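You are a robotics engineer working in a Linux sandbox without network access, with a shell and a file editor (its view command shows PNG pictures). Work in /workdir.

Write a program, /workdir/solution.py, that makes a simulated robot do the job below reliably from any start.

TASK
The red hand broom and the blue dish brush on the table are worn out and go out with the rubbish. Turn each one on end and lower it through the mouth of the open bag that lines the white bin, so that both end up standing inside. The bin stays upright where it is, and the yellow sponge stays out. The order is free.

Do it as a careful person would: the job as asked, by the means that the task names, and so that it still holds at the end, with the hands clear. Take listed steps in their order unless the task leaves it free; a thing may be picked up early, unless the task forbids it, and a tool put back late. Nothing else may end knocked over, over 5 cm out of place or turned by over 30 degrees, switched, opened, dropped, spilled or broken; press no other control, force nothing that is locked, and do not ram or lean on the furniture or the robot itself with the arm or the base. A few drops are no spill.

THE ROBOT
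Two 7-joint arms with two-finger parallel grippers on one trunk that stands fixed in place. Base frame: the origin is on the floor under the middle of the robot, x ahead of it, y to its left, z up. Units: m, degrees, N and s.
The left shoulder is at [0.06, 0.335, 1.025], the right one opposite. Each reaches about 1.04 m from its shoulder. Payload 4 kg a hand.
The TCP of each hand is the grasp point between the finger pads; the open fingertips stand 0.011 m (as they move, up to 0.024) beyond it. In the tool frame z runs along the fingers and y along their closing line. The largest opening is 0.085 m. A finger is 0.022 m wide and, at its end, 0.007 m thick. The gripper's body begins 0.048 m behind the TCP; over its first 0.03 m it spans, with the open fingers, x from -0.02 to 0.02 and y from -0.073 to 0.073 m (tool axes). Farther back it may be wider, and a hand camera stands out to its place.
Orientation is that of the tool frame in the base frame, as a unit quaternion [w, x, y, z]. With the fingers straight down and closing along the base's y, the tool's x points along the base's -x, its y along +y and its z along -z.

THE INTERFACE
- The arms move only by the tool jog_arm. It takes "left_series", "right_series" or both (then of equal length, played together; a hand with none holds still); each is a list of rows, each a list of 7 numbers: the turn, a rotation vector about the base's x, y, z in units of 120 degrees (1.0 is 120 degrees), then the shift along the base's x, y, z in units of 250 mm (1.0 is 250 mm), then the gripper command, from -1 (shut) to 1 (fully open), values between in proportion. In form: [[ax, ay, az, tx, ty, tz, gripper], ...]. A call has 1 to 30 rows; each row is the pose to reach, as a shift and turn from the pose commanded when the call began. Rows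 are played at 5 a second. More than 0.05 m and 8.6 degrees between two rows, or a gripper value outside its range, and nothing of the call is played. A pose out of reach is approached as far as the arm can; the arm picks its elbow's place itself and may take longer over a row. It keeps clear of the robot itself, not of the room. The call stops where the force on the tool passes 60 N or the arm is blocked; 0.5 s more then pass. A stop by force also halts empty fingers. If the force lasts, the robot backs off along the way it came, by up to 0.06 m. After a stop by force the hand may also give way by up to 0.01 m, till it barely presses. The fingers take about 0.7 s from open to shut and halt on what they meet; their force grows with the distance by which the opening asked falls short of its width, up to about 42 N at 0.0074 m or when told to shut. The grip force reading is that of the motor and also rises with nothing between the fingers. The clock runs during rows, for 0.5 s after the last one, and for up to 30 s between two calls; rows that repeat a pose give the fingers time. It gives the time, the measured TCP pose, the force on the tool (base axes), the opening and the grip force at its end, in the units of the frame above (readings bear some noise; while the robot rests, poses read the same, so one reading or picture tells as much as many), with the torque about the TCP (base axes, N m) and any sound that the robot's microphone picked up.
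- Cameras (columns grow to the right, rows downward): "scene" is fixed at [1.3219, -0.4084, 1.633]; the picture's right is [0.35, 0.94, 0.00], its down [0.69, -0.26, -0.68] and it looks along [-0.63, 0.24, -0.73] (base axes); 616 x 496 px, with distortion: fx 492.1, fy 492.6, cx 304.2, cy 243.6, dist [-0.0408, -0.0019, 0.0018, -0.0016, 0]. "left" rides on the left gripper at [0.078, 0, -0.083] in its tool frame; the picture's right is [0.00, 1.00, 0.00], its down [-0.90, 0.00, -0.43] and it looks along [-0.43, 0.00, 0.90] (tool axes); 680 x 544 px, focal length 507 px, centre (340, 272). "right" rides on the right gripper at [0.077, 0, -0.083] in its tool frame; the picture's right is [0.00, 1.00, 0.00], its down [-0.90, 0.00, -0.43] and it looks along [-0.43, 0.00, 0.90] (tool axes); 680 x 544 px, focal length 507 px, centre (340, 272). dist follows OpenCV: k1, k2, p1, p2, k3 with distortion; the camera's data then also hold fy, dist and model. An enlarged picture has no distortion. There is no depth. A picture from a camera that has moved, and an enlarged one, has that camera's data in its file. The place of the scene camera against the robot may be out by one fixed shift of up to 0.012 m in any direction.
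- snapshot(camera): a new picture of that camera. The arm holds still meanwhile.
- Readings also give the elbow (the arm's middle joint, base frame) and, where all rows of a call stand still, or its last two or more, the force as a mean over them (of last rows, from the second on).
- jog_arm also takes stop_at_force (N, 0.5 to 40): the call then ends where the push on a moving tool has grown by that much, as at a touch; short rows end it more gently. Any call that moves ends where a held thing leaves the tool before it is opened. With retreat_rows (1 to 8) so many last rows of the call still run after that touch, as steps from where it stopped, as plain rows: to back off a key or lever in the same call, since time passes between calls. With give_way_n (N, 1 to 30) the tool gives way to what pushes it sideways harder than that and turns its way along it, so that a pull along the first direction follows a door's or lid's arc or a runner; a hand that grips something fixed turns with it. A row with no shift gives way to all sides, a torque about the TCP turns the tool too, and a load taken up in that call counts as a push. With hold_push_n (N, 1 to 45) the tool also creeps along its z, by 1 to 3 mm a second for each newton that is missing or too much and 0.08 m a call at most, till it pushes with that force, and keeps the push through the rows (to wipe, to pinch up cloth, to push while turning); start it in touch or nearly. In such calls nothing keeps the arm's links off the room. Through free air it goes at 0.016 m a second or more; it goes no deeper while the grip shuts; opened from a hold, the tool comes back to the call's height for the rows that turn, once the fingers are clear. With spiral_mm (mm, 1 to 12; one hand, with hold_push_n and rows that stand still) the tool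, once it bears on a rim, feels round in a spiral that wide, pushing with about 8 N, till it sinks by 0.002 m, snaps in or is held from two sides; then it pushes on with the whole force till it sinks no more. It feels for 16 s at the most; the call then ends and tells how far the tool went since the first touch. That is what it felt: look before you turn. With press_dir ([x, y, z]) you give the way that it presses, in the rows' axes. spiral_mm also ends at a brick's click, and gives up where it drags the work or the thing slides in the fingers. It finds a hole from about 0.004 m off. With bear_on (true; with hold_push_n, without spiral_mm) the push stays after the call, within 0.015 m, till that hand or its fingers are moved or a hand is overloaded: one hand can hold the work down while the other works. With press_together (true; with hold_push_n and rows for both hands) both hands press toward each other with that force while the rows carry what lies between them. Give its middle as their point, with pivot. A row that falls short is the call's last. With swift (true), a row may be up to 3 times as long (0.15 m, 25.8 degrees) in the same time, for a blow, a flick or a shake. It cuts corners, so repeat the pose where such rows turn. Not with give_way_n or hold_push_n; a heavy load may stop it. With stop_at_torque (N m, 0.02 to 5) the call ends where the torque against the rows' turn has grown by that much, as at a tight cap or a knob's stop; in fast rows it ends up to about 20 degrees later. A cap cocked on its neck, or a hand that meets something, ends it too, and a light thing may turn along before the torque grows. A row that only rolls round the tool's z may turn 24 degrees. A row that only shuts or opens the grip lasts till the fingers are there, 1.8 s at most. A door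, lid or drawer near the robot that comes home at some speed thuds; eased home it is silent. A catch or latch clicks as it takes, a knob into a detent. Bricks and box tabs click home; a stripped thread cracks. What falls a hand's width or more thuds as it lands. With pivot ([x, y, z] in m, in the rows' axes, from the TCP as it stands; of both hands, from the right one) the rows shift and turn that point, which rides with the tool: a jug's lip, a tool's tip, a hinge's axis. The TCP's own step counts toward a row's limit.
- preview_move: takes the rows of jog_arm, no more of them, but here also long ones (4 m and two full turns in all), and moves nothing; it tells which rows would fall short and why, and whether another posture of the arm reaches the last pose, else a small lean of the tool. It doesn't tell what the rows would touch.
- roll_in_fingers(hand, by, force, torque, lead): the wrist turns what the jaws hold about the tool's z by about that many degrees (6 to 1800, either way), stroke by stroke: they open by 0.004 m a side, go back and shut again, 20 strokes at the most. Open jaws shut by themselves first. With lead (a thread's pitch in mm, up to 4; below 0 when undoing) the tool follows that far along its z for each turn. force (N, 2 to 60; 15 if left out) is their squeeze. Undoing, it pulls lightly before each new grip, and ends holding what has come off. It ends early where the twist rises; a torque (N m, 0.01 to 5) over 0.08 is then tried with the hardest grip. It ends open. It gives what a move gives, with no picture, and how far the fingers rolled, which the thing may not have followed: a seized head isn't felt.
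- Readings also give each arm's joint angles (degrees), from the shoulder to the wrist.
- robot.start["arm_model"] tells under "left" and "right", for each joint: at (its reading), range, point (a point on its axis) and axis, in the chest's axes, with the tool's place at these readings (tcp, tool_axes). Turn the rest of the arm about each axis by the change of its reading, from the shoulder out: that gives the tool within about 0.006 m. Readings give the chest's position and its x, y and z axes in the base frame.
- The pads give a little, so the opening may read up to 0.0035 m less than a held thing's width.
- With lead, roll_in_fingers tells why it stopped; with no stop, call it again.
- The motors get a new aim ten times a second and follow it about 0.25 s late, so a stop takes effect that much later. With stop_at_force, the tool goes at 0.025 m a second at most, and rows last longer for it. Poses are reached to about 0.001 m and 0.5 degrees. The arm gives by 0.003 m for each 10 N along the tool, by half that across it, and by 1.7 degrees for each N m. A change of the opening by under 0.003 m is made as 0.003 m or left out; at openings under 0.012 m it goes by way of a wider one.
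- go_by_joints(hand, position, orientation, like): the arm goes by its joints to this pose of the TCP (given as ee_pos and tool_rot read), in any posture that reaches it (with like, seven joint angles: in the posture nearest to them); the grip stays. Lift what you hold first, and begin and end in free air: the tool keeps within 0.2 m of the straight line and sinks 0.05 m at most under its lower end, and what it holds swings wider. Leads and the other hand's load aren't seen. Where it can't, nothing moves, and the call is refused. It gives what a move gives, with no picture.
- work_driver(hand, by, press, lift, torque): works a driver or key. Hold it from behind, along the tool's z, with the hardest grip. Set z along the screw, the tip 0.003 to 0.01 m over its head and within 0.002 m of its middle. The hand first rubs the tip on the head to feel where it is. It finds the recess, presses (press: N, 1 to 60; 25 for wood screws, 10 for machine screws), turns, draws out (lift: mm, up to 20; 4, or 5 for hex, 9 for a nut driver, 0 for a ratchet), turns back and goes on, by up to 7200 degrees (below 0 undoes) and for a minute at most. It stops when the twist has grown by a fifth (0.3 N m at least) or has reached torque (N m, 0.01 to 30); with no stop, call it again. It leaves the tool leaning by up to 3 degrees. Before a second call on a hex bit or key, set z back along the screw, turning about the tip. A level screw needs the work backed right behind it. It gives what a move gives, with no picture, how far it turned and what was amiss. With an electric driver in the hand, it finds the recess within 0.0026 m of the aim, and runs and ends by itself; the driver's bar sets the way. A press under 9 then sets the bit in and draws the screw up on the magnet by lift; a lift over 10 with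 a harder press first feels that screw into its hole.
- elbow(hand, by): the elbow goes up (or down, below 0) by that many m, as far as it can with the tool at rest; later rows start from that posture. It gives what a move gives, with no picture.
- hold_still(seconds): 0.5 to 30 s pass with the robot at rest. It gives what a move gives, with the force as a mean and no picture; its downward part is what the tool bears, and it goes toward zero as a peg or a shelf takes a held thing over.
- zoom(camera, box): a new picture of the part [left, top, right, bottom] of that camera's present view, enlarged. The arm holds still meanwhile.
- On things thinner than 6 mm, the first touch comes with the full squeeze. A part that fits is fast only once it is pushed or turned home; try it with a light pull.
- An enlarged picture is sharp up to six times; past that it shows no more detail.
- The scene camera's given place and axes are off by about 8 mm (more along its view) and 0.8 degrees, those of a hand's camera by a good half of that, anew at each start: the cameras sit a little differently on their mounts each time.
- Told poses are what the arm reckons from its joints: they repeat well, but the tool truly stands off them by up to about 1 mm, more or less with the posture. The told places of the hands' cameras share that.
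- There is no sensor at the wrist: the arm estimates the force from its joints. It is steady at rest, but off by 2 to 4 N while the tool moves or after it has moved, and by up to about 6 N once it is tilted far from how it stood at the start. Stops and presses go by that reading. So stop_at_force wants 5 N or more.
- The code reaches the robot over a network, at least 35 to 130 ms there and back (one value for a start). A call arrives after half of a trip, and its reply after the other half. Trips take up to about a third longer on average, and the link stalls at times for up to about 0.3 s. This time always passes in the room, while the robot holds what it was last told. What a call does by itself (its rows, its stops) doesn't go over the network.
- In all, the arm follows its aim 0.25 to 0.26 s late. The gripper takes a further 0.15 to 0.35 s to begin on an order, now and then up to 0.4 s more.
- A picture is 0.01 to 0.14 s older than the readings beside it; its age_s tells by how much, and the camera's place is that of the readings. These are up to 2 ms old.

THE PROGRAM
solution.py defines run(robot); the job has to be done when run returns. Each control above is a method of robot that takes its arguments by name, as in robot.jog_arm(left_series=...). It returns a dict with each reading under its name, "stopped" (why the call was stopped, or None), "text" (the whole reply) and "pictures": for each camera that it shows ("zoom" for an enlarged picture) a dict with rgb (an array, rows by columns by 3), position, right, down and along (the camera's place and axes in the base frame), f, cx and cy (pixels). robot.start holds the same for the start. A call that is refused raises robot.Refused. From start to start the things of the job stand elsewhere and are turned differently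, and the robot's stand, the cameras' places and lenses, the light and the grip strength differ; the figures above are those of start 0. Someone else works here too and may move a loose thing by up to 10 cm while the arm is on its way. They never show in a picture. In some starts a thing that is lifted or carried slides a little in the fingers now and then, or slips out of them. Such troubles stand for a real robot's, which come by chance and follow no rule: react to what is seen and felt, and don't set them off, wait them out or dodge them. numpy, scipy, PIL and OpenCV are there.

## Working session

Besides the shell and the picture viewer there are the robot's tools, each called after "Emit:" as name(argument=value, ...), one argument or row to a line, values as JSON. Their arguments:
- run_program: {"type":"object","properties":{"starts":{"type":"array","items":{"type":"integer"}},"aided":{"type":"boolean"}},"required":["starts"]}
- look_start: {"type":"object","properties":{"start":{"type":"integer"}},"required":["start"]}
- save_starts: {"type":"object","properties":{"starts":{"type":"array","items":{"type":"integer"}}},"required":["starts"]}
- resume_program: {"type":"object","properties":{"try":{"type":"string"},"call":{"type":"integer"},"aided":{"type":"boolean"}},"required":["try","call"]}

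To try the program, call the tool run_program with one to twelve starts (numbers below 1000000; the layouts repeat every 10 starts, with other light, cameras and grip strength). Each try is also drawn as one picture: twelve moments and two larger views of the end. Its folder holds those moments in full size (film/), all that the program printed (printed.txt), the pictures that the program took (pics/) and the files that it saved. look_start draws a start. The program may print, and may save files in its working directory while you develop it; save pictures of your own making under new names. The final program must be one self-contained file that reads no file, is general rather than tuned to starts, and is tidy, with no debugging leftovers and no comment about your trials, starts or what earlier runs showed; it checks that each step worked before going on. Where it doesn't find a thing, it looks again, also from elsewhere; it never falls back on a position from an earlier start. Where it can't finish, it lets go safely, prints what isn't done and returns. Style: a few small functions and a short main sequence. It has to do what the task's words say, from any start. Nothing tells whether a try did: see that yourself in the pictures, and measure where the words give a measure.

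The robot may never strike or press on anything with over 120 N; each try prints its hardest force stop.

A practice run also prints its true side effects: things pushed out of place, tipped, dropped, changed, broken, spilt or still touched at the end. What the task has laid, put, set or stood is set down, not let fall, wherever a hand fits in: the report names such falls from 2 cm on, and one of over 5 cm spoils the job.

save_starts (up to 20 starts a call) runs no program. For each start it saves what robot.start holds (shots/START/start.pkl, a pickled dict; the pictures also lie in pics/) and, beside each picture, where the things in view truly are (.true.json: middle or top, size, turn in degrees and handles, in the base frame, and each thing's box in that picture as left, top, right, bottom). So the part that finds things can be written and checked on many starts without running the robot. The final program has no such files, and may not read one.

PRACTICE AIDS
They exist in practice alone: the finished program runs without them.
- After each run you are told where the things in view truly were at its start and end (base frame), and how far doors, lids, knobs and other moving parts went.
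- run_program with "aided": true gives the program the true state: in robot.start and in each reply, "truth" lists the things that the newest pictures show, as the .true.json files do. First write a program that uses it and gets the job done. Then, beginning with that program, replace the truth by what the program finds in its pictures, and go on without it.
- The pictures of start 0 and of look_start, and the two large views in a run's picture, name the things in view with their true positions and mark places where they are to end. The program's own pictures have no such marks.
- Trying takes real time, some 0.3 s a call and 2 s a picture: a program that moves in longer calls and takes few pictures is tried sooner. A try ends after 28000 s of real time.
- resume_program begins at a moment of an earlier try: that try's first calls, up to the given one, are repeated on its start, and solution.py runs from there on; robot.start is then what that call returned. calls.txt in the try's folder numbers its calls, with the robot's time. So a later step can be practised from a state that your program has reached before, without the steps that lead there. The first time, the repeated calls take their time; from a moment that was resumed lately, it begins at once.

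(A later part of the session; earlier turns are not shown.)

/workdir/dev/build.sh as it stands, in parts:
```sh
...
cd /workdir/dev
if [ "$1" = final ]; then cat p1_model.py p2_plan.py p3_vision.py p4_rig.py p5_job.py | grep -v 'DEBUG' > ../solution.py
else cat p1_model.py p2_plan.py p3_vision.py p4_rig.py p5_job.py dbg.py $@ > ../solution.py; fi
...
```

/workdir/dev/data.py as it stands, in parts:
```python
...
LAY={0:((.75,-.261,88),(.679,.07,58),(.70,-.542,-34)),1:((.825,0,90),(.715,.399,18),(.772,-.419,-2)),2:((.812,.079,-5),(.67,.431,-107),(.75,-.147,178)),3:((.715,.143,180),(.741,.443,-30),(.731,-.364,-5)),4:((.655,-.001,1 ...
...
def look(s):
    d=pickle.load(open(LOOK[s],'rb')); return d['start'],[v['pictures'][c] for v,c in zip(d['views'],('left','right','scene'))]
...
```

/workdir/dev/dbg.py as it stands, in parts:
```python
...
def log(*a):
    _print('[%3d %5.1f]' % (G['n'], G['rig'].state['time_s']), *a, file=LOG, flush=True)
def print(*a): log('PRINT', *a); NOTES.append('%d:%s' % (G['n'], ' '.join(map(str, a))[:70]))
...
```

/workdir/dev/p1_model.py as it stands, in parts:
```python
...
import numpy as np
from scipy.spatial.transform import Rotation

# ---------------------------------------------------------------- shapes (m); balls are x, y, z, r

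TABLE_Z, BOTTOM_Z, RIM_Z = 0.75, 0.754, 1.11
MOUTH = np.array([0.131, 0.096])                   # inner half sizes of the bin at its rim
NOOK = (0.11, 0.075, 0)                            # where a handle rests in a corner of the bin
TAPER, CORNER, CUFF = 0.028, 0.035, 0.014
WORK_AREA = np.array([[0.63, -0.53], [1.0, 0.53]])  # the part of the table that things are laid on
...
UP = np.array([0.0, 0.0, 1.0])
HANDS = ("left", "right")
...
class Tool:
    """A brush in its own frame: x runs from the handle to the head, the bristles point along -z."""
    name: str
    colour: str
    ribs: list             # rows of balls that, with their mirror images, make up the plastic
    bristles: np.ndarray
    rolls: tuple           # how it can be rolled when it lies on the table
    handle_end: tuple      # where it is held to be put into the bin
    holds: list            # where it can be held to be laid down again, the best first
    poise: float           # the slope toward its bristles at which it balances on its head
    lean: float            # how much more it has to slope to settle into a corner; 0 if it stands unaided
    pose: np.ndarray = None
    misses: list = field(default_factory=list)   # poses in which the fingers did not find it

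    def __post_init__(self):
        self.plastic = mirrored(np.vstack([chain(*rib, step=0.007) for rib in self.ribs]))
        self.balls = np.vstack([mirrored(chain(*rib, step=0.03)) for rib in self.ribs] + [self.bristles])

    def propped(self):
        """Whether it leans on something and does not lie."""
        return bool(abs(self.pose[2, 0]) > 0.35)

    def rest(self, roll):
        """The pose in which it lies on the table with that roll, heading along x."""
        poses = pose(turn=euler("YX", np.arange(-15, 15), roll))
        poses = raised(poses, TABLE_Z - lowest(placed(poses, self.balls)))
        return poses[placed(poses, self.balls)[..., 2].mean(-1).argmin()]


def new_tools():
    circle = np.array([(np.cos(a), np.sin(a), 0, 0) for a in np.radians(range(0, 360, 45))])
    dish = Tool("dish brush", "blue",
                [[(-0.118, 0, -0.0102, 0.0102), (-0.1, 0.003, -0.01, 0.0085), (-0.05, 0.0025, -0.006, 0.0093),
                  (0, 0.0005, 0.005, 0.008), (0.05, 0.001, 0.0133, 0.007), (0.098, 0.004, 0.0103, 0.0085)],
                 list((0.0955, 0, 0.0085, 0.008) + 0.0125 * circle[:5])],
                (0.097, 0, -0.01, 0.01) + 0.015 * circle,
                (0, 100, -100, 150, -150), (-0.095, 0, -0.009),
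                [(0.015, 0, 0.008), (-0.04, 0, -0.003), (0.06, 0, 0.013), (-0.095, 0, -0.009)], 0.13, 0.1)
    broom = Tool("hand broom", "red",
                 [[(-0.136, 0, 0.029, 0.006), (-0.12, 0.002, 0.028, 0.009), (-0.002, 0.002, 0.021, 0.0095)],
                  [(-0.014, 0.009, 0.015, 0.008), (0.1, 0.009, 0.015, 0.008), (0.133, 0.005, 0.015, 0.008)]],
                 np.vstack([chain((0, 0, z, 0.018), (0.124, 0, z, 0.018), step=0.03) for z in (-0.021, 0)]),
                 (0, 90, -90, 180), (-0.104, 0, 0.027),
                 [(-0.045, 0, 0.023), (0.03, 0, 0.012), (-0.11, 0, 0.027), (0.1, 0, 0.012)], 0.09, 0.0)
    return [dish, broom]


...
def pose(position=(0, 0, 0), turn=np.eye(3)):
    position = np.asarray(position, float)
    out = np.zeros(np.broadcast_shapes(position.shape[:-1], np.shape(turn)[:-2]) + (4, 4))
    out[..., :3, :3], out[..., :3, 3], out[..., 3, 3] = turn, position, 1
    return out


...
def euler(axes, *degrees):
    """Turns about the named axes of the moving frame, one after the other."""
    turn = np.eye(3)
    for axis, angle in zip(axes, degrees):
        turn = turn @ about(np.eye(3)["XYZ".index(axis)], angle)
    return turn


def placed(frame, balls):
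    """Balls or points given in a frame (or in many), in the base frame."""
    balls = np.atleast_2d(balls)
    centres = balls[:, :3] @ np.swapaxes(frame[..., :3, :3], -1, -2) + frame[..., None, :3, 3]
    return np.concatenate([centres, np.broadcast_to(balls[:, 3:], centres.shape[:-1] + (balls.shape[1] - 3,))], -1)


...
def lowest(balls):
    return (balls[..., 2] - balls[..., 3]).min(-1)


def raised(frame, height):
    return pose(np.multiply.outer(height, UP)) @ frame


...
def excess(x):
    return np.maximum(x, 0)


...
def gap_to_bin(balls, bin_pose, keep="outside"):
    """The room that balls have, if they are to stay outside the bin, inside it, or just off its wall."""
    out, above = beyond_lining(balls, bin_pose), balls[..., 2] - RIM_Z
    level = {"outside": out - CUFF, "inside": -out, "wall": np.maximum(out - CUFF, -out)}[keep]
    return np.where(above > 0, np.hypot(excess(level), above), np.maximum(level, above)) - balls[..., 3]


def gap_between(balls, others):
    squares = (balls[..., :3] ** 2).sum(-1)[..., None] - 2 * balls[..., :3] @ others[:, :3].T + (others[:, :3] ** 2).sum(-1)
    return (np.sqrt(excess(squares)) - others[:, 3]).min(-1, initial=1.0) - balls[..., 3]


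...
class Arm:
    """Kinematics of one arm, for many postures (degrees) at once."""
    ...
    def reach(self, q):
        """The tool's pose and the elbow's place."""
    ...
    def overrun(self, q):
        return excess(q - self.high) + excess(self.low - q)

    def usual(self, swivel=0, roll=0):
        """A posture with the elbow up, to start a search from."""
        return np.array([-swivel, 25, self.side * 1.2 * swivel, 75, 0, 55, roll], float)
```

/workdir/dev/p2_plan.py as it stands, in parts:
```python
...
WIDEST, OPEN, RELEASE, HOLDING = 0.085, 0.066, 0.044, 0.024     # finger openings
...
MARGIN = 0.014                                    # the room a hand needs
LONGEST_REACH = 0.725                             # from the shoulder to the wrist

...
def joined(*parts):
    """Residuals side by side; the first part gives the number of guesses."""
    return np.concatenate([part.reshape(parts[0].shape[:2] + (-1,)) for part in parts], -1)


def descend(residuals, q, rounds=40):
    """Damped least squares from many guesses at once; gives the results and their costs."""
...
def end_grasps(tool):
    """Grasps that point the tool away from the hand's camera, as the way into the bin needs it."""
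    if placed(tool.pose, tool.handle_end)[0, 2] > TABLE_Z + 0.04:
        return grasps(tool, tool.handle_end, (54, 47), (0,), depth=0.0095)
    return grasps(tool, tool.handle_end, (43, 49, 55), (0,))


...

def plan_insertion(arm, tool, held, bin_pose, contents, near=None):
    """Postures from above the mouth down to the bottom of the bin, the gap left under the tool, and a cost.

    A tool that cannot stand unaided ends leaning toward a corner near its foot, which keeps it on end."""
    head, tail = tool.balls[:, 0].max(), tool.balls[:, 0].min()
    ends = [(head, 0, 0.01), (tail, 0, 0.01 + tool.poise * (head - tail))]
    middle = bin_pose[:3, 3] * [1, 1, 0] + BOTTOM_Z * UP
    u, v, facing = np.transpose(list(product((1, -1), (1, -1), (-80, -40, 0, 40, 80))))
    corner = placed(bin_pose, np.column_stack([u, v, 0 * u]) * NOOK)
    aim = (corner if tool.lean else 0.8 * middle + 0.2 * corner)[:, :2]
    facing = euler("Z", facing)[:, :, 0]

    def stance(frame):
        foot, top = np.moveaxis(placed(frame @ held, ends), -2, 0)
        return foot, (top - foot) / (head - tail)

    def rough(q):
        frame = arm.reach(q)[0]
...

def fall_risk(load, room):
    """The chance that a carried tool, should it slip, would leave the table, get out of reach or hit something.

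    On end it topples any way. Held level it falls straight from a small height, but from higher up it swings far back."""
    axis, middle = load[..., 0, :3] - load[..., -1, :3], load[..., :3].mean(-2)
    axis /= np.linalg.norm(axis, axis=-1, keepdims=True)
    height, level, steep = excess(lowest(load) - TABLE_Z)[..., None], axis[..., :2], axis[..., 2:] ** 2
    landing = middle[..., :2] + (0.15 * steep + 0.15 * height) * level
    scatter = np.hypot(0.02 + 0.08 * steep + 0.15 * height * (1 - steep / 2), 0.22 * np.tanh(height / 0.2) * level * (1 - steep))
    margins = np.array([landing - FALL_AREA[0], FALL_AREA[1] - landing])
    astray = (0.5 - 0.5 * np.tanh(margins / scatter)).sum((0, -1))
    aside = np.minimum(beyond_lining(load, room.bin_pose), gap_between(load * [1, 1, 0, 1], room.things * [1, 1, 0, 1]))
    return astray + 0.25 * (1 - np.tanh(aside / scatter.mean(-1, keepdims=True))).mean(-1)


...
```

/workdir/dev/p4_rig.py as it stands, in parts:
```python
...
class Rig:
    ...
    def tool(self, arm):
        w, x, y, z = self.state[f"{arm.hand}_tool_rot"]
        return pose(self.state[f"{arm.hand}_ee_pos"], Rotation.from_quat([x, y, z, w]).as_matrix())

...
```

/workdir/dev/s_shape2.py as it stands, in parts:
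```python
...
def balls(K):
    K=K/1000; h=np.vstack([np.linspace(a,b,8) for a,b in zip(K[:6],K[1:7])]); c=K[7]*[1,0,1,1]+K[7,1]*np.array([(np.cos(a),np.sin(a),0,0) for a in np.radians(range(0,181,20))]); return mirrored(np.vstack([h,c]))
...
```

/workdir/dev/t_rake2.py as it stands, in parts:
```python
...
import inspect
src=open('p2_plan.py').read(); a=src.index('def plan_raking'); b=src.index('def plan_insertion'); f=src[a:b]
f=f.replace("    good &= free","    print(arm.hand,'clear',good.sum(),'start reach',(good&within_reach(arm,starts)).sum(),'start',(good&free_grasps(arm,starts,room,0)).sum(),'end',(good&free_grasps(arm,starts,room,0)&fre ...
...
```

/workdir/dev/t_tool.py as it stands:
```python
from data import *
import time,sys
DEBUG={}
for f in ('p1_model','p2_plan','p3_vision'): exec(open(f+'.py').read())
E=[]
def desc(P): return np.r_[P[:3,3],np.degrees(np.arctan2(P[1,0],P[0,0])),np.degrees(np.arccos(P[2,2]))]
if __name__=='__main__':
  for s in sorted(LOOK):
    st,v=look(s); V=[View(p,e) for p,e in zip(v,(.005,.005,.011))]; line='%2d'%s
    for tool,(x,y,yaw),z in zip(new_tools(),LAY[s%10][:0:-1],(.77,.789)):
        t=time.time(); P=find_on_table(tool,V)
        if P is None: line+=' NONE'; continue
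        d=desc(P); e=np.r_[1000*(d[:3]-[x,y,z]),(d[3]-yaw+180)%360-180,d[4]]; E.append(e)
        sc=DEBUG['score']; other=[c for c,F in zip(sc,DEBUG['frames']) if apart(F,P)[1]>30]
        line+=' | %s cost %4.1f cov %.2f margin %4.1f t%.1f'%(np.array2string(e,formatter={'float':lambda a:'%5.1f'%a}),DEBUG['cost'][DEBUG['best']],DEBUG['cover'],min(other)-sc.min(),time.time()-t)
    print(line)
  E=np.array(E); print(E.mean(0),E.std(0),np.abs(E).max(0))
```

View /tmp/m.png

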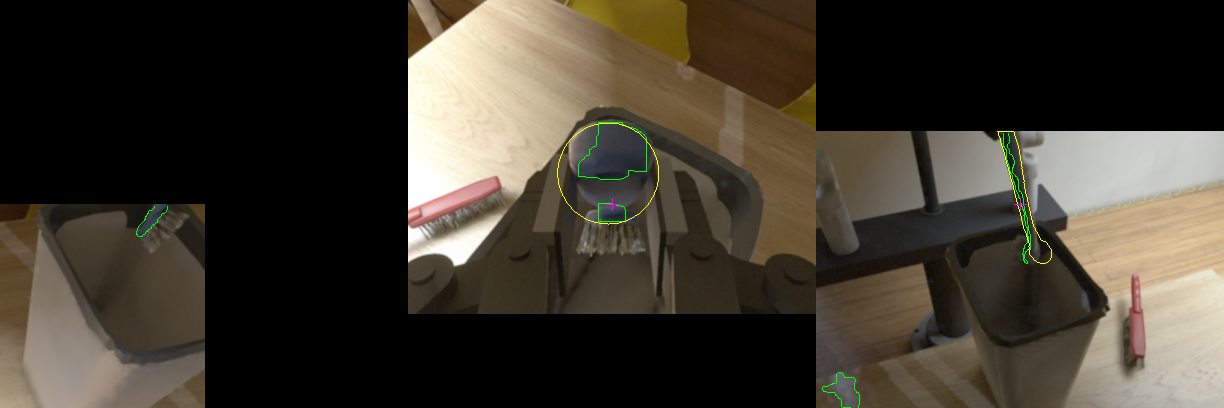

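```bash
cd /workdir/dev; export OMP_NUM_THREADS=1 OPENBLAS_NUM_THREADS=1; python3 - <<'E'
p='p1_model.py'; s=open(p).read()
s=s.replace("from scipy.spatial.transform import Rotation\n","from scipy.spatial.transform import Rotation\nfrom scipy.special import expit\n")
s=s.replace("NOOK = (0.11, 0.075, 0)                            # where a handle rests in a corner of the bin\n",
"CORNERS = np.array(list(product((1, -1), repeat=2)))\nNOOKS = CORNERS * (0.11, 0.075)                    # where a handle rests in a corner of the bin\n")
s=s.replace("    lean: float            # how much more it has to slope to settle into a corner; 0 if it stands unaided\n","    leans: bool            # whether it needs a corner of the bin to stay on end\n")
s=s.replace("0.13, 0.1)","0.13, True)").replace("0.09, 0.0)","0.09, False)")
open(p,'w').write(s)
p='p2_plan.py'; s=open(p).read()
a=s.index("def plan_insertion"); b=s.index("def fall_risk")
s=s[:a]+'''def sprawl_risk(foot, lean):
    """The chance that a tool let go in the bin ends flat, from its foot and its lean off balance (bin's frame).

    Its handle settles in the corner that it leans to, and its foot slides away if that corner is far."""
    settles = expit(CORNERS * lean[..., None, :] / 0.027).prod(-1)
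    slides = expit((np.linalg.norm(NOOKS - foot[..., None, :], axis=-1) - 0.142) / 0.008)
    return (settles * slides).sum(-1)


def plan_insertion(arm, tool, held, bin_pose, contents, near=None):
    """Postures from above the mouth down to the bottom of the bin, the gap left under the tool, and a cost.

    The last part goes straight down, so that the tool stands as planned even if it touches early."""
    head, tail = tool.balls[:, 0].max(), tool.balls[:, 0].min()
    ends = [(head, 0, 0.01), (tail, 0, 0.01 + tool.poise * (head - tail))]
    nook, facing = np.repeat(NOOKS, 5, 0), euler("Z", 4 * [-80, -40, 0, 40, 80])[:, :, 0]

    def stance(frame):
        foot, top = np.moveaxis(placed(np.linalg.inv(bin_pose) @ frame @ held, ends), -2, 0)
        return foot, (top - foot) / (head - tail)

    def rough(q):
        frame = arm.reach(q)[0]
        foot, axis = stance(frame)
        return joined(foot - (BOTTOM_Z + 0.13) * UP, 0.1 * (axis - UP), 0.04 * (frame[..., :3, 2] - facing),
                      0.02 * arm.overrun(q), 1e-4 * q[..., [2, 4, 6]])

    def fit(q, height, margin):
        frame, body = arm.body(q, RELEASE)
        load = placed(frame @ held, tool.balls)
        gaps = np.concatenate([gap_to_bin(body, bin_pose, "wall"), gap_to_bin(load, bin_pose, "inside") + 0.005], -1)
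        crowding = excess(0.03 - gap_between(np.concatenate([body, load], -2), contents))
        foot, axis = stance(frame)
        return foot[..., :2], axis[..., :2], joined(excess(margin - gaps), 12 * excess(0.012 - gaps), 4 * (lowest(load) - height),
                                                    crowding, 0.02 * arm.overrun(q))

    def standing(q):
        foot, lean, common = fit(q, BOTTOM_Z, 0.022)
        return joined(common, 0.4 * (lean - tool.leans * 0.8 * nook), 0.35 * (foot - 0.2 * nook), 1e-4 * q[..., [2, 4, 6]])

    def leaning(q):
        foot, lean, common = fit(q, BOTTOM_Z, 0.022)
        return joined(common, W * np.sqrt(sprawl_risk(foot, lean)), 0.05 * lean, 1e-4 * q[..., [2, 4, 6]])

    seeds = descend(rough, [arm.usual()] * len(nook))[0]
    if near is not None:
        seeds[::5] = near
    q, cost = descend(standing, seeds, rounds=60)
    if tool.leans:
        q, cost = descend(leaning, q, rounds=60)
    cost = np.sqrt(cost)
    best = (cost if near is None else cost + 2e-4 * np.abs(q - near).max(-1)).argmin()
    DEBUG.update(corner=nook[best], costs=cost.reshape(4, -1).min(1), stance=fit(q[None, best:best + 1], 0, 0)[:2])
    path, last = [q[best]], arm.reach(q[best])[0]
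    bottom = lowest(placed(last @ held, tool.balls))
    for rise in np.linspace(0, RIM_Z + 0.04 - bottom, 14)[1:]:
        def rising(q):
            foot, lean, common = fit(q, bottom + rise, np.interp(rise, (0.06, 0.15), (0.022, 0.035)))
            return joined(common, 8e-4 * (q - path[-1]), 0.03 * lean, 0.1 * foot * (rise > 0.25),
                          (arm.reach(q)[0] - raised(last, rise)) * (rise < 0.07))

        path.append(descend(rising, [path[-1]], rounds=20)[0][0])
    return np.array(path[::-1]), bottom - BOTTOM_Z, cost[best]


'''+s[b:]
s=s.replace("LONGEST_REACH =","W = float(__import__('os').environ.get('W', .2))\nLONGEST_REACH =")
open(p,'w').write(s)
E
cat > t_ins5.py <<'E'
from t_tool import *
from multiprocessing import Pool
from scipy.special import expit
def risk(foot,lean):
    C=np.array(list(product((1,-1),repeat=2))); return (expit(C*lean/.027).prod(-1)*expit((np.linalg.norm(C*(.11,.075)-foot,axis=-1)-.142)/.008)).sum()
def stance(tool,P,B):
    head,tail=tool.balls[:,0].max(),tool.balls[:,0].min(); f,t=placed(np.linalg.inv(B)@P,[(head,0,.01),(tail,0,.01+tool.poise*(head-tail))]); return f[:2],((t-f)/(head-tail))[:2]
def show(a,tool,held,B,cont,label):
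    t=time.time(); path,drop,cost=plan_insertion(a,tool,held,B,cont); t=time.time()-t; F,body=a.body(path,RELEASE); load=placed(F@held,tool.balls); P=F[-1]@held
    f,l=stance(tool,P,B); rs=[risk(*stance(tool,F[-1]@pose(turn=euler('Y',d))@held,B)) for d in(-5,0,5)]; early=risk(*stance(tool,F[-2]@held,B))
    return '%s %-5s drop %2.0f cost %.3f gaps %2.0f %2.0f foot %4.0f %4.0f lean %5.1f %5.1f fwd %3.0f side %3.0f risk %s early %2.0f step %2.0f t %.1f'%(label,a.hand,1000*drop,cost,1000*gap_to_bin(body,B,'wall').min(),1000*gap_to_bin(load,B,'wall').min(),*1000*f,*np.degrees(l),np.degrees(np.arcsin(P[2,2])),np.degrees(np.arcsin(P[2,1])),(100*np.array(rs)).round().astype(int),100*early,np.abs(np.diff(path,axis=0)).max(),t)
def one(c):
    i,h,sw,roll=c; st,v=look(i); x,y,yaw=LAY[i][0]; B=pose([x,y,0],euler('Z',yaw)); d=new_tools()[0]; d.pose=pose([.7,0,0])@d.rest(roll); H=pose(turn=euler('Y',sw))@np.linalg.inv(end_grasps(d)[0])@d.pose
    return show(Arm(HANDS[h],st),d,H,B,np.zeros((0,4)),'L%d sw%3d r%4d'%(i,sw,roll))
if __name__=='__main__':
    C=eval(sys.argv[1]); print('\n'.join(Pool(2).map(one,list(C))))
E
sed 's/NOOK)/(.11,.075,0))/; s/tool\.lean /(.1*tool.leans) /g' bak044/p2_plan.py > /tmp/p2_old.py
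OLD=1 python3 t_ins5.py 'product((0,1,2,3,4,5,6,8,9),(1,),(0,),(0,))'; python3 t_ins5.py 'product((0,1,2,3,4,5,6,8,9),(1,0),(0,),(0,))'
```

```text
L0 sw  0 r   0 right drop  0 cost 0.041 gaps 13 23 foot   26   -4 lean   6.5  -1.8 fwd  13 side   3 risk [14  3 16] early  4 step  5 t 0.6
L1 sw  0 r   0 right drop  5 cost 0.061 gaps 11 10 foot  -18   -5 lean  -5.1  -3.3 fwd  10 side  -5 risk [15  6 24] early 10 step  4 t 0.6
L2 sw  0 r   0 right drop  3 cost 0.070 gaps 12 23 foot  -14    5 lean  -3.4   2.4 fwd   7 side   4 risk [44 11 42] early 12 step  5 t 0.6
L3 sw  0 r   0 right drop -1 cost 0.057 gaps 12 29 foot  -20    1 lean  -4.5   1.4 fwd  11 side  -3 risk [22  8 48] early 13 step  3 t 0.5
L4 sw  0 r   0 right drop  0 cost 0.041 gaps 13 23 foot   26   -4 lean   6.5  -1.8 fwd  13 side   3 risk [14  3 16] early  4 step  5 t 0.5
L5 sw  0 r   0 right drop  0 cost 0.042 gaps 12 21 foot  -26   -2 lean  -6.2  -0.7 fwd  13 side  -3 risk [14  4 20] early  5 step  6 t 0.5
L6 sw  0 r   0 right drop  0 cost 0.041 gaps 13 23 foot   26   -4 lean   6.4  -1.4 fwd  13 side   3 risk [14  4 17] early  6 step  3 t 0.5
L8 sw  0 r   0 right drop  4 cost 0.062 gaps 11 12 foot  -18    1 lean  -4.9   3.8 fwd  10 side   6 risk [18  7 20] early 10 step  5 t 0.5
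L9 sw  0 r   0 right drop  0 cost 0.041 gaps 12 21 foot  -26   -4 lean  -6.4  -1.6 fwd  13 side  -3 risk [14  3 18] early  4 step  5 t 0.5
L0 sw  0 r   0 right drop  0 cost 0.041 gaps 13 23 foot   26   -4 lean   6.5  -1.8 fwd  13 side   3 risk [14  3 16] early  4 step  5 t 0.5
L0 sw  0 r   0 left  drop 52 cost 0.249 gaps  5 25 foot   21  -14 lean   6.6   5.2 fwd  -1 side   2 risk [10 13 57] early 11 step  3 t 0.5
L1 sw  0 r   0 right drop  5 cost 0.061 gaps 11 10 foot  -18   -5 lean  -5.1  -3.3 fwd  10 side  -5 risk [15  6 24] early 10 step  4 t 0.5
L1 sw  0 r   0 left  drop  5 cost 0.061 gaps 11 10 foot   19   -4 lean   5.0  -3.4 fwd  10 side   5 risk [16  6 23] early 11 step  3 t 0.5
L2 sw  0 r   0 right drop  3 cost 0.070 gaps 12 23 foot  -14    5 lean  -3.4   2.4 fwd   7 side   4 risk [44 11 42] early 12 step  5 t 0.5
L2 sw  0 r   0 left  drop -1 cost 0.056 gaps 12 26 foot   20    1 lean   4.5   1.0 fwd  11 side   2 risk [21  8 52] early 13 step  3 t 0.5
L3 sw  0 r   0 right drop -1 cost 0.057 gaps 12 29 foot  -20    1 lean  -4.5   1.4 fwd  11 side  -3 risk [22  8 48] early 13 step  3 t 0.5
L3 sw  0 r   0 left  drop  0 cost 0.042 gaps 12 20 foot  -25   -4 lean  -6.4  -1.7 fwd  14 side  -2 risk [14  4 20] early  5 step  6 t 0.5
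L4 sw  0 r   0 right drop  0 cost 0.041 gaps 13 23 foot   26   -4 lean   6.5  -1.8 fwd  13 side   3 risk [14  3 16] early  4 step  5 t 0.5
L4 sw  0 r   0 left  drop  0 cost 0.041 gaps 12 22 foot  -26   -4 lean  -6.3  -1.4 fwd  13 side  -3 risk [13  4 19] early  4 step  5 t 0.5
L5 sw  0 r   0 right drop  0 cost 0.042 gaps 12 21 foot  -26   -2 lean  -6.2  -0.7 fwd  13 side  -3 risk [14  4 20] early  5 step  6 t 0.5
L5 sw  0 r   0 left  drop -0 cost 0.045 gaps 13 19 foot  -26   -1 lean  -5.8  -0.8 fwd  12 side   3 risk [16  4 29] early  7 step  3 t 0.5
L6 sw  0 r   0 right drop  0 cost 0.041 gaps 13 23 foot   26   -4 lean   6.4  -1.4 fwd  13 side   3 risk [14  4 17] early  6 step  3 t 0.5
L6 sw  0 r   0 left  drop  0 cost 0.041 gaps 13 23 foot  -26   -4 lean  -6.4  -1.4 fwd  13 side  -3 risk [14  4 17] early  6 step  3 t 0.5
L8 sw  0 r   0 right drop  4 cost 0.062 gaps 11 12 foot  -18    1 lean  -4.9   3.8 fwd  10 side   6 risk [18  7 20] early 10 step  5 t 0.6
L8 sw  0 r   0 left  drop -0 cost 0.049 gaps 12 23 foot   24    2 lean   5.3   1.3 fwd  11 side   4 risk [18  5 36] early  9 step  3 t 0.5
L9 sw  0 r   0 right drop  0 cost 0.041 gaps 12 21 foot  -26   -4 lean  -6.4  -1.6 fwd  13 side  -3 risk [14  3 18] early  4 step  5 t 0.6
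L9 sw  0 r   0 left  drop  0 cost 0.042 gaps 12 21 foot  -26    3 lean  -6.2   0.7 fwd  13 side   3 risk [14  4 20] early  5 step  6 t 0.5
```

```bash
cd /workdir/dev; export OMP_NUM_THREADS=1 OPENBLAS_NUM_THREADS=1; head -12 t_tool.py; python3 t_ins5.py 'product((0,1,2,3,5,8),(1,),(18,9,0,-6,-12,-18),(0,))' | cut -c1-135
```

```text
from data import *
import time,sys
DEBUG={}
for f in ('p1_model','p2_plan','p3_vision'): exec(open(f+'.py').read())
E=[]
def desc(P): return np.r_[P[:3,3],np.degrees(np.arctan2(P[1,0],P[0,0])),np.degrees(np.arccos(P[2,2]))]
if __name__=='__main__':
  for s in sorted(LOOK):
    st,v=look(s); V=[View(p,e) for p,e in zip(v,(.005,.005,.011))]; line='%2d'%s
    for tool,(x,y,yaw),z in zip(new_tools(),LAY[s%10][:0:-1],(.77,.789)):
        t=time.time(); P=find_on_table(tool,V)
        if P is None: line+=' NONE'; continue
L0 sw 18 r   0 right drop  0 cost 0.038 gaps 12 30 foot  -25    8 lean  -6.3   2.7 fwd   2 side  -4 risk [14  3 11] early  4 step  5 t 
L0 sw  9 r   0 right drop  0 cost 0.046 gaps 12 29 foot   23   -4 lean   5.9  -1.8 fwd  13 side   3 risk [17  4 20] early  6 step  6 t 
L0 sw  0 r   0 right drop  0 cost 0.041 gaps 13 23 foot   26   -4 lean   6.5  -1.8 fwd  13 side   3 risk [14  3 16] early  4 step  5 t 
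L0 sw -6 r   0 right drop  0 cost 0.041 gaps 12 21 foot   24   -4 lean   6.5  -1.9 fwd  14 side   2 risk [15  4 19] early  5 step  5 t 
L0 sw-12 r   0 right drop  0 cost 0.042 gaps 12 10 foot   26   -1 lean   6.5  -0.1 fwd  14 side   1 risk [12  4 27] early  5 step  5 t 
L0 sw-18 r   0 right drop  1 cost 0.046 gaps 12 19 foot   22   -5 lean   6.7  -2.7 fwd  15 side   0 risk [17  4 19] early  6 step  4 t 
L1 sw 18 r   0 right drop  6 cost 0.065 gaps 10 19 foot  -30  -11 lean  -6.7   7.5 fwd  -3 side  -0 risk [10  5 31] early  4 step  3 t 
L1 sw  9 r   0 right drop  1 cost 0.049 gaps 11 21 foot  -23    2 lean  -5.5   0.7 fwd   4 side  -4 risk [18  5 20] early  6 step  4 t 
L1 sw  0 r   0 right drop  5 cost 0.061 gaps 11 10 foot  -18   -5 lean  -5.1  -3.3 fwd  10 side  -5 risk [15  6 24] early 10 step  4 t 
L1 sw -6 r   0 right drop  6 cost 0.086 gaps 10 26 foot    9   -7 lean   2.5  -2.1 fwd  11 side   0 risk [41 15 58] early 20 step  3 t 
L1 sw-12 r   0 right drop  6 cost 0.066 gaps 11 27 foot   16   -8 lean   4.5  -2.6 fwd  12 side   1 risk [25  8 40] early 11 step  3 t 
L1 sw-18 r   0 right drop  5 cost 0.059 gaps 11 28 foot   19   -7 lean   5.5  -2.9 fwd  14 side   0 risk [19  5 31] early  7 step  3 t 
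L2 sw 18 r   0 right drop  4 cost 0.054 gaps 10 24 foot  -23    0 lean  -7.6  -5.9 fwd  -2 side   1 risk [ 8  4 25] early  2 step  5 t 
L2 sw  9 r   0 right drop  1 cost 0.049 gaps 11 22 foot  -23   -2 lean  -5.5  -0.8 fwd   4 side   4 risk [18  5 20] early  5 step  5 t 
L2 sw  0 r   0 right drop  3 cost 0.070 gaps 12 23 foot  -14    5 lean  -3.4   2.4 fwd   7 side   4 risk [44 11 42] early 12 step  5 t 
L2 sw -6 r   0 right drop -0 cost 0.086 gaps 12 35 foot    9    1 lean   2.3   0.1 fwd   9 side  -1 risk [48 18 70] early 24 step  3 t 
L2 sw-12 r   0 right drop -0 cost 0.056 gaps 12 25 foot   21    1 lean   4.7  -0.5 fwd  12 side  -2 risk [20  7 49] early 11 step  3 t 
L2 sw-18 r   0 right drop  1 cost 0.045 gaps 12 19 foot   22    5 lean   6.7   2.7 fwd  15 side  -0 risk [17  4 20] early  6 step  3 t 
L3 sw 18 r   0 right drop  0 cost 0.038 gaps 14 30 foot   29    3 lean   6.3   1.2 fwd   2 side   4 risk [15  3 12] early  3 step  8 t 
L3 sw  9 r   0 right drop  1 cost 0.051 gaps 12 30 foot   23    2 lean   5.3   0.5 fwd   4 side   4 risk [21  6 21] early  6 step  5 t 
L3 sw  0 r   0 right drop -1 cost 0.057 gaps 12 29 foot  -20    1 lean  -4.5   1.4 fwd  11 side  -3 risk [22  8 48] early 13 step  3 t 
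L3 sw -6 r   0 right drop  0 cost 0.044 gaps 12 21 foot  -26   -3 lean  -5.9  -0.7 fwd  13 side  -3 risk [14  4 26] early  6 step  4 t 
L3 sw-12 r   0 right drop  0 cost 0.042 gaps 13 10 foot  -27   -0 lean  -6.5   0.1 fwd  14 side  -0 risk [11  4 28] early  5 step  3 t 
L3 sw-18 r   0 right drop  1 cost 0.045 gaps 12 19 foot  -21   -5 lean  -6.8  -2.7 fwd  15 side  -0 risk [17  4 19] early  6 step  5 t 
L5 sw 18 r   0 right drop  1 cost 0.037 gaps 14 30 foot   28  -10 lean   6.3  -3.4 fwd   1 side  -2 risk [16  3  9] early  3 step  7 t 
L5 sw  9 r   0 right drop  0 cost 0.047 gaps 12 28 foot   24   -4 lean   5.8  -1.9 fwd  13 side   3 risk [16  4 19] early  7 step  3 t 
L5 sw  0 r   0 right drop  0 cost 0.042 gaps 12 21 foot  -26   -2 lean  -6.2  -0.7 fwd  13 side  -3 risk [14  4 20] early  5 step  6 t 
L5 sw -6 r   0 right drop  0 cost 0.041 gaps 12 23 foot  -25   -4 lean  -6.6  -2.3 fwd  14 side  -2 risk [14  3 16] early  5 step  5 t 
L5 sw-12 r   0 right drop  0 cost 0.042 gaps 13 10 foot  -27   -0 lean  -6.4   0.1 fwd  14 side  -0 risk [11  4 29] early  5 step  4 t 
L5 sw-18 r   0 right drop  1 cost 0.045 gaps 12 19 foot  -21   -5 lean  -6.8  -2.7 fwd  15 side  -0 risk [17  4 19] early  6 step  5 t 
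L8 sw 18 r   0 right drop  0 cost 0.040 gaps 12 30 foot  -29   -2 lean  -5.9  -0.6 fwd   3 side   4 risk [18  4 14] early  3 step  6 t 
L8 sw  9 r   0 right drop  1 cost 0.051 gaps 12 30 foot  -22   -1 lean  -5.2  -0.0 fwd   4 side   4 risk [22  6 23] early  6 step  6 t 
L8 sw  0 r   0 right drop  4 cost 0.062 gaps 11 12 foot  -18    1 lean  -4.9   3.8 fwd  10 side   6 risk [18  7 20] early 10 step  5 t 
L8 sw -6 r   0 right drop -0 cost 0.047 gaps 12 19 foot   25   -0 lean   5.5  -0.7 fwd  12 side  -3 risk [16  5 37] early  9 step  3 t 
L8 sw-12 r   0 right drop -0 cost 0.043 gaps 12 18 foot   25    2 lean   5.9   1.2 fwd  13 side  -1 risk [15  4 30] early  6 step  6 t 
L8 sw-18 r   0 right drop  1 cost 0.045 gaps 12 19 foot   22    5 lean   6.7   2.7 fwd  15 side  -0 risk [17  4 19] early  6 step  5 t 
```

```bash
cd /workdir/dev; export OMP_NUM_THREADS=1 OPENBLAS_NUM_THREADS=1; cat > t_ins6.py <<'E'
from t_ins5 import *
import re
if __name__=='__main__':
    SW=eval(sys.argv[1]); rows=eval(sys.argv[2]); print(' '*10,''.join('%-17d'%(43-s) for s in SW))
    with Pool(2) as P:
        for i,h,roll in rows:
            R=P.map(one,[(i,h,s,roll) for s in SW]); out=''
            for r in R:
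                m=re.search(r'drop +(-?\d+) cost (\S+) gaps +(-?\d+) .*fwd +(-?\d+).*risk \[ *(\d+) +(\d+) +(\d+)\]',r).groups(); out+='%2s%% g%2s d%2s f%-3s '%(m[5],m[2],m[0],m[3])
            print('L%d %s %4d'%(i,'lr'[h],roll),out)
E
W=.15 python3 t_ins6.py '(12,6,0,-6,-12,-18,-24,-30)' '[(i,1,0) for i in (0,1,2,3,4,5,6,8,9)]+[(i,1,r) for i in (0,1,2) for r in (100,-100,150)]'
```

```text
           31               37               43               49               55               61               67               73               
L0 r    0  5% g13 d 1 f3    4% g15 d 0 f13   4% g15 d 0 f13   4% g12 d 0 f14   4% g12 d 0 f14   4% g12 d 1 f15  11% g11 d 6 f19  34% g 9 d17 f23  
L1 r    0  5% g11 d 1 f2    6% g12 d 0 f6    9% g12 d 2 f8   18% g11 d 1 f10   8% g11 d 5 f12   5% g11 d 5 f14   7% g11 d11 f18  30% g10 d19 f23  
L2 r    0  5% g12 d 1 f2    7% g12 d 1 f5   11% g12 d 2 f7   17% g12 d-0 f9    7% g12 d-0 f12   4% g12 d 1 f15  10% g11 d 8 f19  34% g 9 d17 f24  
L3 r    0  5% g13 d 0 f3    7% g13 d 1 f7    8% g12 d-0 f11   4% g13 d 0 f13   4% g16 d 0 f13   4% g12 d 1 f15  11% g11 d 7 f19  34% g 9 d17 f23  
L4 r    0  5% g13 d 1 f3    4% g15 d 0 f13   4% g15 d 0 f13   4% g12 d 0 f14   4% g12 d 0 f14   4% g12 d 1 f15  11% g11 d 7 f19  33% g 9 d18 f23  
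L5 r    0  5% g12 d 1 f2    5% g14 d 0 f12   4% g14 d 0 f13   4% g12 d 0 f13   4% g12 d 0 f14   4% g12 d 1 f15  11% g11 d 6 f19  34% g 9 d17 f23  
L6 r    0  5% g13 d 0 f3    5% g12 d 0 f11   4% g15 d 0 f13   4% g12 d 0 f14   4% g12 d 0 f14   4% g12 d 1 f15  11% g11 d 6 f19  34% g 9 d17 f23  
L8 r    0  5% g13 d 1 f3    7% g13 d 1 f7    8% g11 d 3 f10   5% g13 d-0 f12   4% g12 d-0 f13   4% g12 d 1 f15  11% g11 d 6 f19  34% g 9 d17 f23  
L9 r    0  5% g12 d 1 f2    4% g14 d 0 f13   4% g14 d 0 f13   4% g12 d 0 f14   4% g12 d 0 f14   4% g12 d 1 f15  11% g11 d 6 f19  33% g 9 d17 f23  
L0 r  100  0% g22 d 0 f-1   0% g22 d 0 f-0   0% g21 d 0 f1    0% g21 d 0 f0    0% g18 d 0 f-2   0% g13 d 0 f-0   2% g12 d 2 f1   15% g11 d11 f-8  
L0 r -100  0% g22 d 0 f-1   0% g22 d 0 f-0   0% g21 d 0 f1    0% g21 d 0 f0    0% g20 d 0 f0    0% g13 d 0 f-0   2% g12 d 2 f1   16% g11 d10 f-8  
L0 r  150  0% g22 d 0 f-3   0% g22 d 0 f-3   0% g22 d 0 f-3   0% g21 d 0 f-5   0% g19 d 0 f-9   0% g16 d 0 f-14  2% g-13 d 0 f7    1% g-12 d 0 f5   
L1 r  100 11% g11 d 0 f5    3% g12 d 1 f3    1% g12 d 0 f2    1% g12 d 0 f1    1% g12 d 2 f-0   1% g11 d 5 f-1   4% g10 d11 f-2   6% g10 d20 f-7  
L1 r -100  2% g12 d 0 f-1   0% g13 d 0 f-5   1% g12 d 1 f-7   1% g12 d 1 f0    1% g12 d 2 f1    1% g11 d 5 f-3  16% g 5 d127 f-1   7% g10 d18 f-4  
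L1 r  150  3% g12 d 0 f1    1% g15 d 0 f-1   0% g13 d 0 f-2   0% g13 d 1 f-5   0% g12 d 1 f-9   1% g11 d 4 f-14  0% g10 d10 f-15  3% g-12 d 0 f18  
L2 r  100  1% g12 d 0 f-3   2% g16 d 0 f-3   2% g19 d 0 f1    1% g17 d 0 f1    0% g16 d 0 f0    0% g14 d 1 f-0  94% g 8 d31 f-13 18% g 6 d135 f-1  
L2 r -100  5% g12 d 0 f2    2% g15 d-0 f1    1% g17 d 0 f0    0% g19 d 0 f-0   0% g16 d 0 f-1   1% g14 d 1 f-4   3% g12 d 2 f-7  15% g11 d11 f-8  
L2 r  150  3% g15 d 0 f-1   1% g14 d 0 f-2   0% g17 d 0 f-4   0% g18 d 0 f-5   0% g16 d 0 f-9  21% g 3 d119 f-12 100% g 5 d126 f-12  1% g-12 d 0 f5   
```

```bash
cd /workdir/dev; export OMP_NUM_THREADS=1 OPENBLAS_NUM_THREADS=1; cat > s_lik.py <<'E'
from s_fit import *
from scipy.special import expit
tool=new_tools()[0]; head,tail=tool.balls[:,0].max(),tool.balls[:,0].min(); print(head,tail)
K=np.array(list(product((1,-1),repeat=2)))
def parts(P,poise,s,d,w,nook=(.11,.075)):
    f,t=placed(P,[(head,0,.01),(tail,0,.01+poise*(head-tail))]); l=((t-f)/(head-tail))[:2]
    return expit(K*l/s).prod(-1),expit((np.linalg.norm(K*nook-f[:2],axis=-1)-d)/w),f[:2],l
def ll(p):
    t=0
    for n,P,c,h,_ in C:
        a,b,_,_=parts(P,*p); k=[i for i in range(4) if (np.sign(h[:2])==K[i]).all()][0]
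        if abs(h[0])<.03: continue
        t+=np.log(a[k]*(b[k] if c[2]<.845 else 1-b[k])+1e-3)
    return t
G=sorted(((ll(p),p) for p in product((.07,.09,.11,.13,.15,.17),(.006,.012,.018,.027,.04),(.13,.14,.15,.16),(.004,.008,.014))),reverse=True)
for g in G[:8]: print('%.1f'%g[0],g[1])
print(ll((.13,.027,.142,.008)))
for n,P,c,h,_ in C:
    a,b,f,l=parts(P,.13,.027,.142,.008); print(n,'foot',(1000*f).round(),'lean',np.degrees(l).round(1),'risk %.2f'%(a*b).sum(),'-> ',np.sign(h[:2]) if abs(h[0])>.03 else 'wall','d %.0f'%(1000*np.linalg.norm(np.sign(h[:2])*(.11,.075)-f)),'FLAT' if c[2]<.845 else '')
E
python3 s_lik.py
```

```text
0.112 -0.118
-11.7 (0.11, 0.012, 0.15, 0.008)
-12.2 (0.09, 0.012, 0.15, 0.008)
-12.3 (0.09, 0.018, 0.15, 0.008)
-12.4 (0.11, 0.012, 0.15, 0.014)
-12.7 (0.11, 0.006, 0.15, 0.008)
-12.7 (0.11, 0.018, 0.15, 0.008)
-12.8 (0.11, 0.012, 0.14, 0.008)
-12.9 (0.09, 0.012, 0.15, 0.014)
-17.557180985290554
023_0 foot [42. -6.] lean [ 0.3 -1.9] risk 0.43 ->  [ 1. -1.] d 97 
023_1 foot [16. -8.] lean [ 0.6 -1.9] risk 0.26 ->  [ 1. -1.] d 116 
023_2 foot [-36.   9.] lean [ 2.2 -1.4] risk 0.76 ->  [ 1. -1.] d 169 FLAT
023_4 foot [33.  2.] lean [ 3.3 -4.9] risk 0.11 ->  [ 1. -1.] d 109 
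023_5 foot [-41.   3.] lean [-1.3 -3.2] risk 0.30 ->  [-1. -1.] d 104 
023_7 foot [ -3. -20.] lean [ 0.1 -1. ] risk 0.26 ->  [ 1. -1.] d 126 
028_1 foot [  9. -47.] lean [17.5 10.9] risk 0.88 ->  [1. 1.] d 158 FLAT
028_2 foot [-39. -42.] lean [-20.9   8.2] risk 0.34 ->  [-1.  1.] d 137 FLAT
029_0 foot [43. -7.] lean [-1.6 -2. ] risk 0.72 ->  [-1. -1.] d 167 FLAT
029_1 foot [ -5. -13.] lean [ 2.7 -0.6] risk 0.33 ->  [ 1. -1.] d 131 
029_13 foot [-7. 18.] lean [-20.6   7.8] risk 0.05 ->  [-1.  1.] d 117 
029_7 foot [-43. -22.] lean [ 3.3 -0.5] risk 0.85 ->  [ 1. -1.] d 162 
029_8 foot [39. -2.] lean [-0.2  1.8] risk 0.51 ->  [1. 1.] d 105 
037_0 foot [23.  7.] lean [ 5.6 -6.8] risk 0.08 ->  [ 1. -1.] d 119 
037_1 foot [-41. -11.] lean [ 8.4 -0.6] risk 0.95 ->  [ 1. -1.] d 164 FLAT
037_13 foot [ 27. -22.] lean [2.7 4.5] risk 0.25 ->  [1. 1.] d 127 
037_17 foot [-24.  -4.] lean [ 5.8 -2.3] risk 0.77 ->  [ 1. -1.] d 152 FLAT
037_2 foot [18. 13.] lean [-5.3 -1.5] risk 0.73 ->  [-1. -1.] d 155 
037_7 foot [-65. -18.] lean [ 7.5 -0.5] risk 0.99 ->  [ 1. -1.] d 184 FLAT
037_8 foot [ 42. -15.] lean [ 5.3 21.4] risk 0.06 ->  [1. 1.] d 112 
037_9 foot [58.  4.] lean [ 4.3 19.6] risk 0.06 ->  [1. 1.] d 88 
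039_1 foot [-28.  13.] lean [-2.9 -7.2] risk 0.18 ->  [-1. -1.] d 120 
039_17 foot [-27.  13.] lean [-3.8 -6.1] risk 0.13 ->  wall d 120 
039_2 foot [35.  3.] lean [-1.7  5.4] risk 0.70 ->  [1. 1.] d 104 
039_27 foot [-33.   4.] lean [-3.9 -6. ] risk 0.09 ->  wall d 110 
039_7 foot [-28.  12.] lean [-3.5 -8.7] risk 0.14 ->  [-1. -1.] d 120 
045_60 foot [21. 10.] lean [ 4.7 -4.7] risk 0.12 ->  [ 1. -1.] d 123 
60 foot [ 56. -16.] lean [-4.6  8.7] risk 0.95 ->  [-1.  1.] d 190 FLAT
68 foot [62. 42.] lean [ -5.7 -10.3] risk 0.98 ->  [-1. -1.] d 208 FLAT
```

```bash
cd /workdir/dev; export OMP_NUM_THREADS=1 OPENBLAS_NUM_THREADS=1; sed -i 's/0.13, True)/0.11, True)/' p1_model.py; sed -i 's|/ 0.027)|/ 0.022)|; s|- 0.142) / 0.008)|- 0.146) / 0.009)|' p2_plan.py; sed -i 's|/.027)|/.022)|; s|-.142)/.008|-.146)/.009|' t_ins5.py; W=.17 python3 t_ins6.py '(12,6,0,-6,-12,-18)' '[(i,1,0) for i in (0,1,2,3,4,5,6,8,9)]+[(i,1,r) for i in (0,1,2) for r in (100,150)]';  W=.17 python3 t_ins5.py 'product((0,1,2,3,8),(1,),(0,-12),(0,))'
```

```text
           31               37               43               49               55               61               
L0 r    0  3% g13 d 0 f11   3% g16 d 0 f11   2% g15 d 0 f12   2% g12 d 0 f13   2% g12 d 0 f12   3% g12 d 2 f14  
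L1 r    0  4% g11 d 1 f2    4% g12 d 0 f5    5% g11 d 5 f10  11% g11 d 1 f9    6% g11 d 3 f11   3% g11 d 6 f13  
L2 r    0  4% g12 d 1 f2    5% g12 d 1 f5    7% g12 d 2 f8   10% g12 d-0 f9    4% g16 d-0 f11   3% g12 d 2 f14  
L3 r    0  4% g14 d 0 f3    4% g13 d 1 f6    4% g12 d-0 f10   3% g14 d-0 f12   2% g12 d 0 f12   3% g12 d 2 f14  
L4 r    0  3% g13 d 0 f11   3% g16 d 0 f11   2% g15 d 0 f12   2% g12 d 0 f13   2% g12 d 0 f12   3% g12 d 2 f14  
L5 r    0  4% g13 d-0 f11   3% g16 d 0 f11   2% g14 d 0 f12   2% g12 d 0 f12   2% g12 d 0 f12   3% g12 d 2 f14  
L6 r    0  4% g11 d 0 f8    3% g15 d 0 f10   2% g15 d 0 f12   2% g12 d 0 f12   2% g12 d 0 f12   3% g12 d 2 f14  
L8 r    0  4% g13 d 0 f3    4% g14 d 1 f6    7% g12 d-0 f9    3% g16 d-0 f11   3% g13 d 0 f12   3% g12 d 2 f14  
L9 r    0  3% g13 d 0 f11   3% g16 d 0 f12   2% g14 d 0 f12   2% g12 d 0 f12   2% g12 d 0 f12   3% g12 d 2 f14  
L0 r  100  0% g21 d-0 f-1   0% g21 d 0 f-0   0% g21 d 0 f1    0% g21 d 0 f0    0% g19 d 0 f-0   0% g13 d 0 f0   
L0 r  150  0% g22 d 0 f-4   0% g22 d 0 f-3   0% g22 d 0 f-3   0% g21 d 0 f-5   0% g19 d 0 f-10  0% g16 d 0 f-14 
L1 r  100 10% g11 d 0 f4    3% g12 d 1 f2    1% g12 d 0 f2    0% g12 d 1 f1    1% g12 d 2 f0    1% g11 d 5 f-1  
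L1 r  150  3% g12 d 0 f1    1% g13 d 0 f-2   0% g14 d 0 f-3   0% g13 d 1 f-5   0% g12 d 2 f-9   0% g11 d 8 f-12 
L2 r  100  1% g12 d 0 f-3   1% g12 d 0 f-5   1% g17 d 0 f1    0% g17 d 0 f1    0% g16 d 0 f0    0% g14 d 1 f0   
L2 r  150  3% g13 d-0 f-0   1% g17 d 0 f-2   0% g18 d 0 f-4   0% g19 d 0 f-5   0% g16 d 0 f-9   0% g14 d 1 f-13 
L0 sw  0 r   0 right drop  0 cost 0.029 gaps 15 26 foot   28   -5 lean   6.0  -2.0 fwd  12 side   2 risk [ 9  2 16] early  3 step  5 t 0.6
L0 sw-12 r   0 right drop  0 cost 0.030 gaps 12 18 foot   28   -4 lean   6.0  -1.5 fwd  12 side   1 risk [ 9  2 25] early  3 step  4 t 0.5
L1 sw  0 r   0 right drop  5 cost 0.049 gaps 11 10 foot  -20   -3 lean  -4.5  -4.6 fwd  10 side  -5 risk [12  5 12] early  8 step  4 t 0.6
L1 sw-12 r   0 right drop  3 cost 0.047 gaps 11 26 foot   16   -9 lean   4.0  -2.3 fwd  11 side   0 risk [18  6 46] early  8 step  3 t 0.5
L2 sw  0 r   0 right drop  2 cost 0.049 gaps 12 20 foot  -16    3 lean  -3.6   3.7 fwd   8 side   5 risk [30  7 21] early  8 step  5 t 0.5
L2 sw-12 r   0 right drop -0 cost 0.035 gaps 16 26 foot   25    4 lean   4.8   0.9 fwd  11 side  -1 risk [11  4 44] early  6 step  3 t 0.5
L3 sw  0 r   0 right drop -0 cost 0.037 gaps 12 27 foot  -25   -0 lean  -4.6   1.0 fwd  10 side  -3 risk [12  4 47] early  7 step  3 t 0.5
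L3 sw-12 r   0 right drop  0 cost 0.029 gaps 12 19 foot  -29   -5 lean  -5.8  -1.5 fwd  12 side  -1 risk [ 8  2 26] early  3 step  5 t 0.5
L8 sw  0 r   0 right drop -0 cost 0.047 gaps 12 37 foot   18   -1 lean   3.6  -0.8 fwd   9 side  -2 risk [22  7 62] early 12 step  2 t 0.5
L8 sw-12 r   0 right drop  0 cost 0.030 gaps 13 19 foot   28    5 lean   5.7   1.3 fwd  12 side  -1 risk [ 8  3 30] early  3 step  6 t 0.5
```

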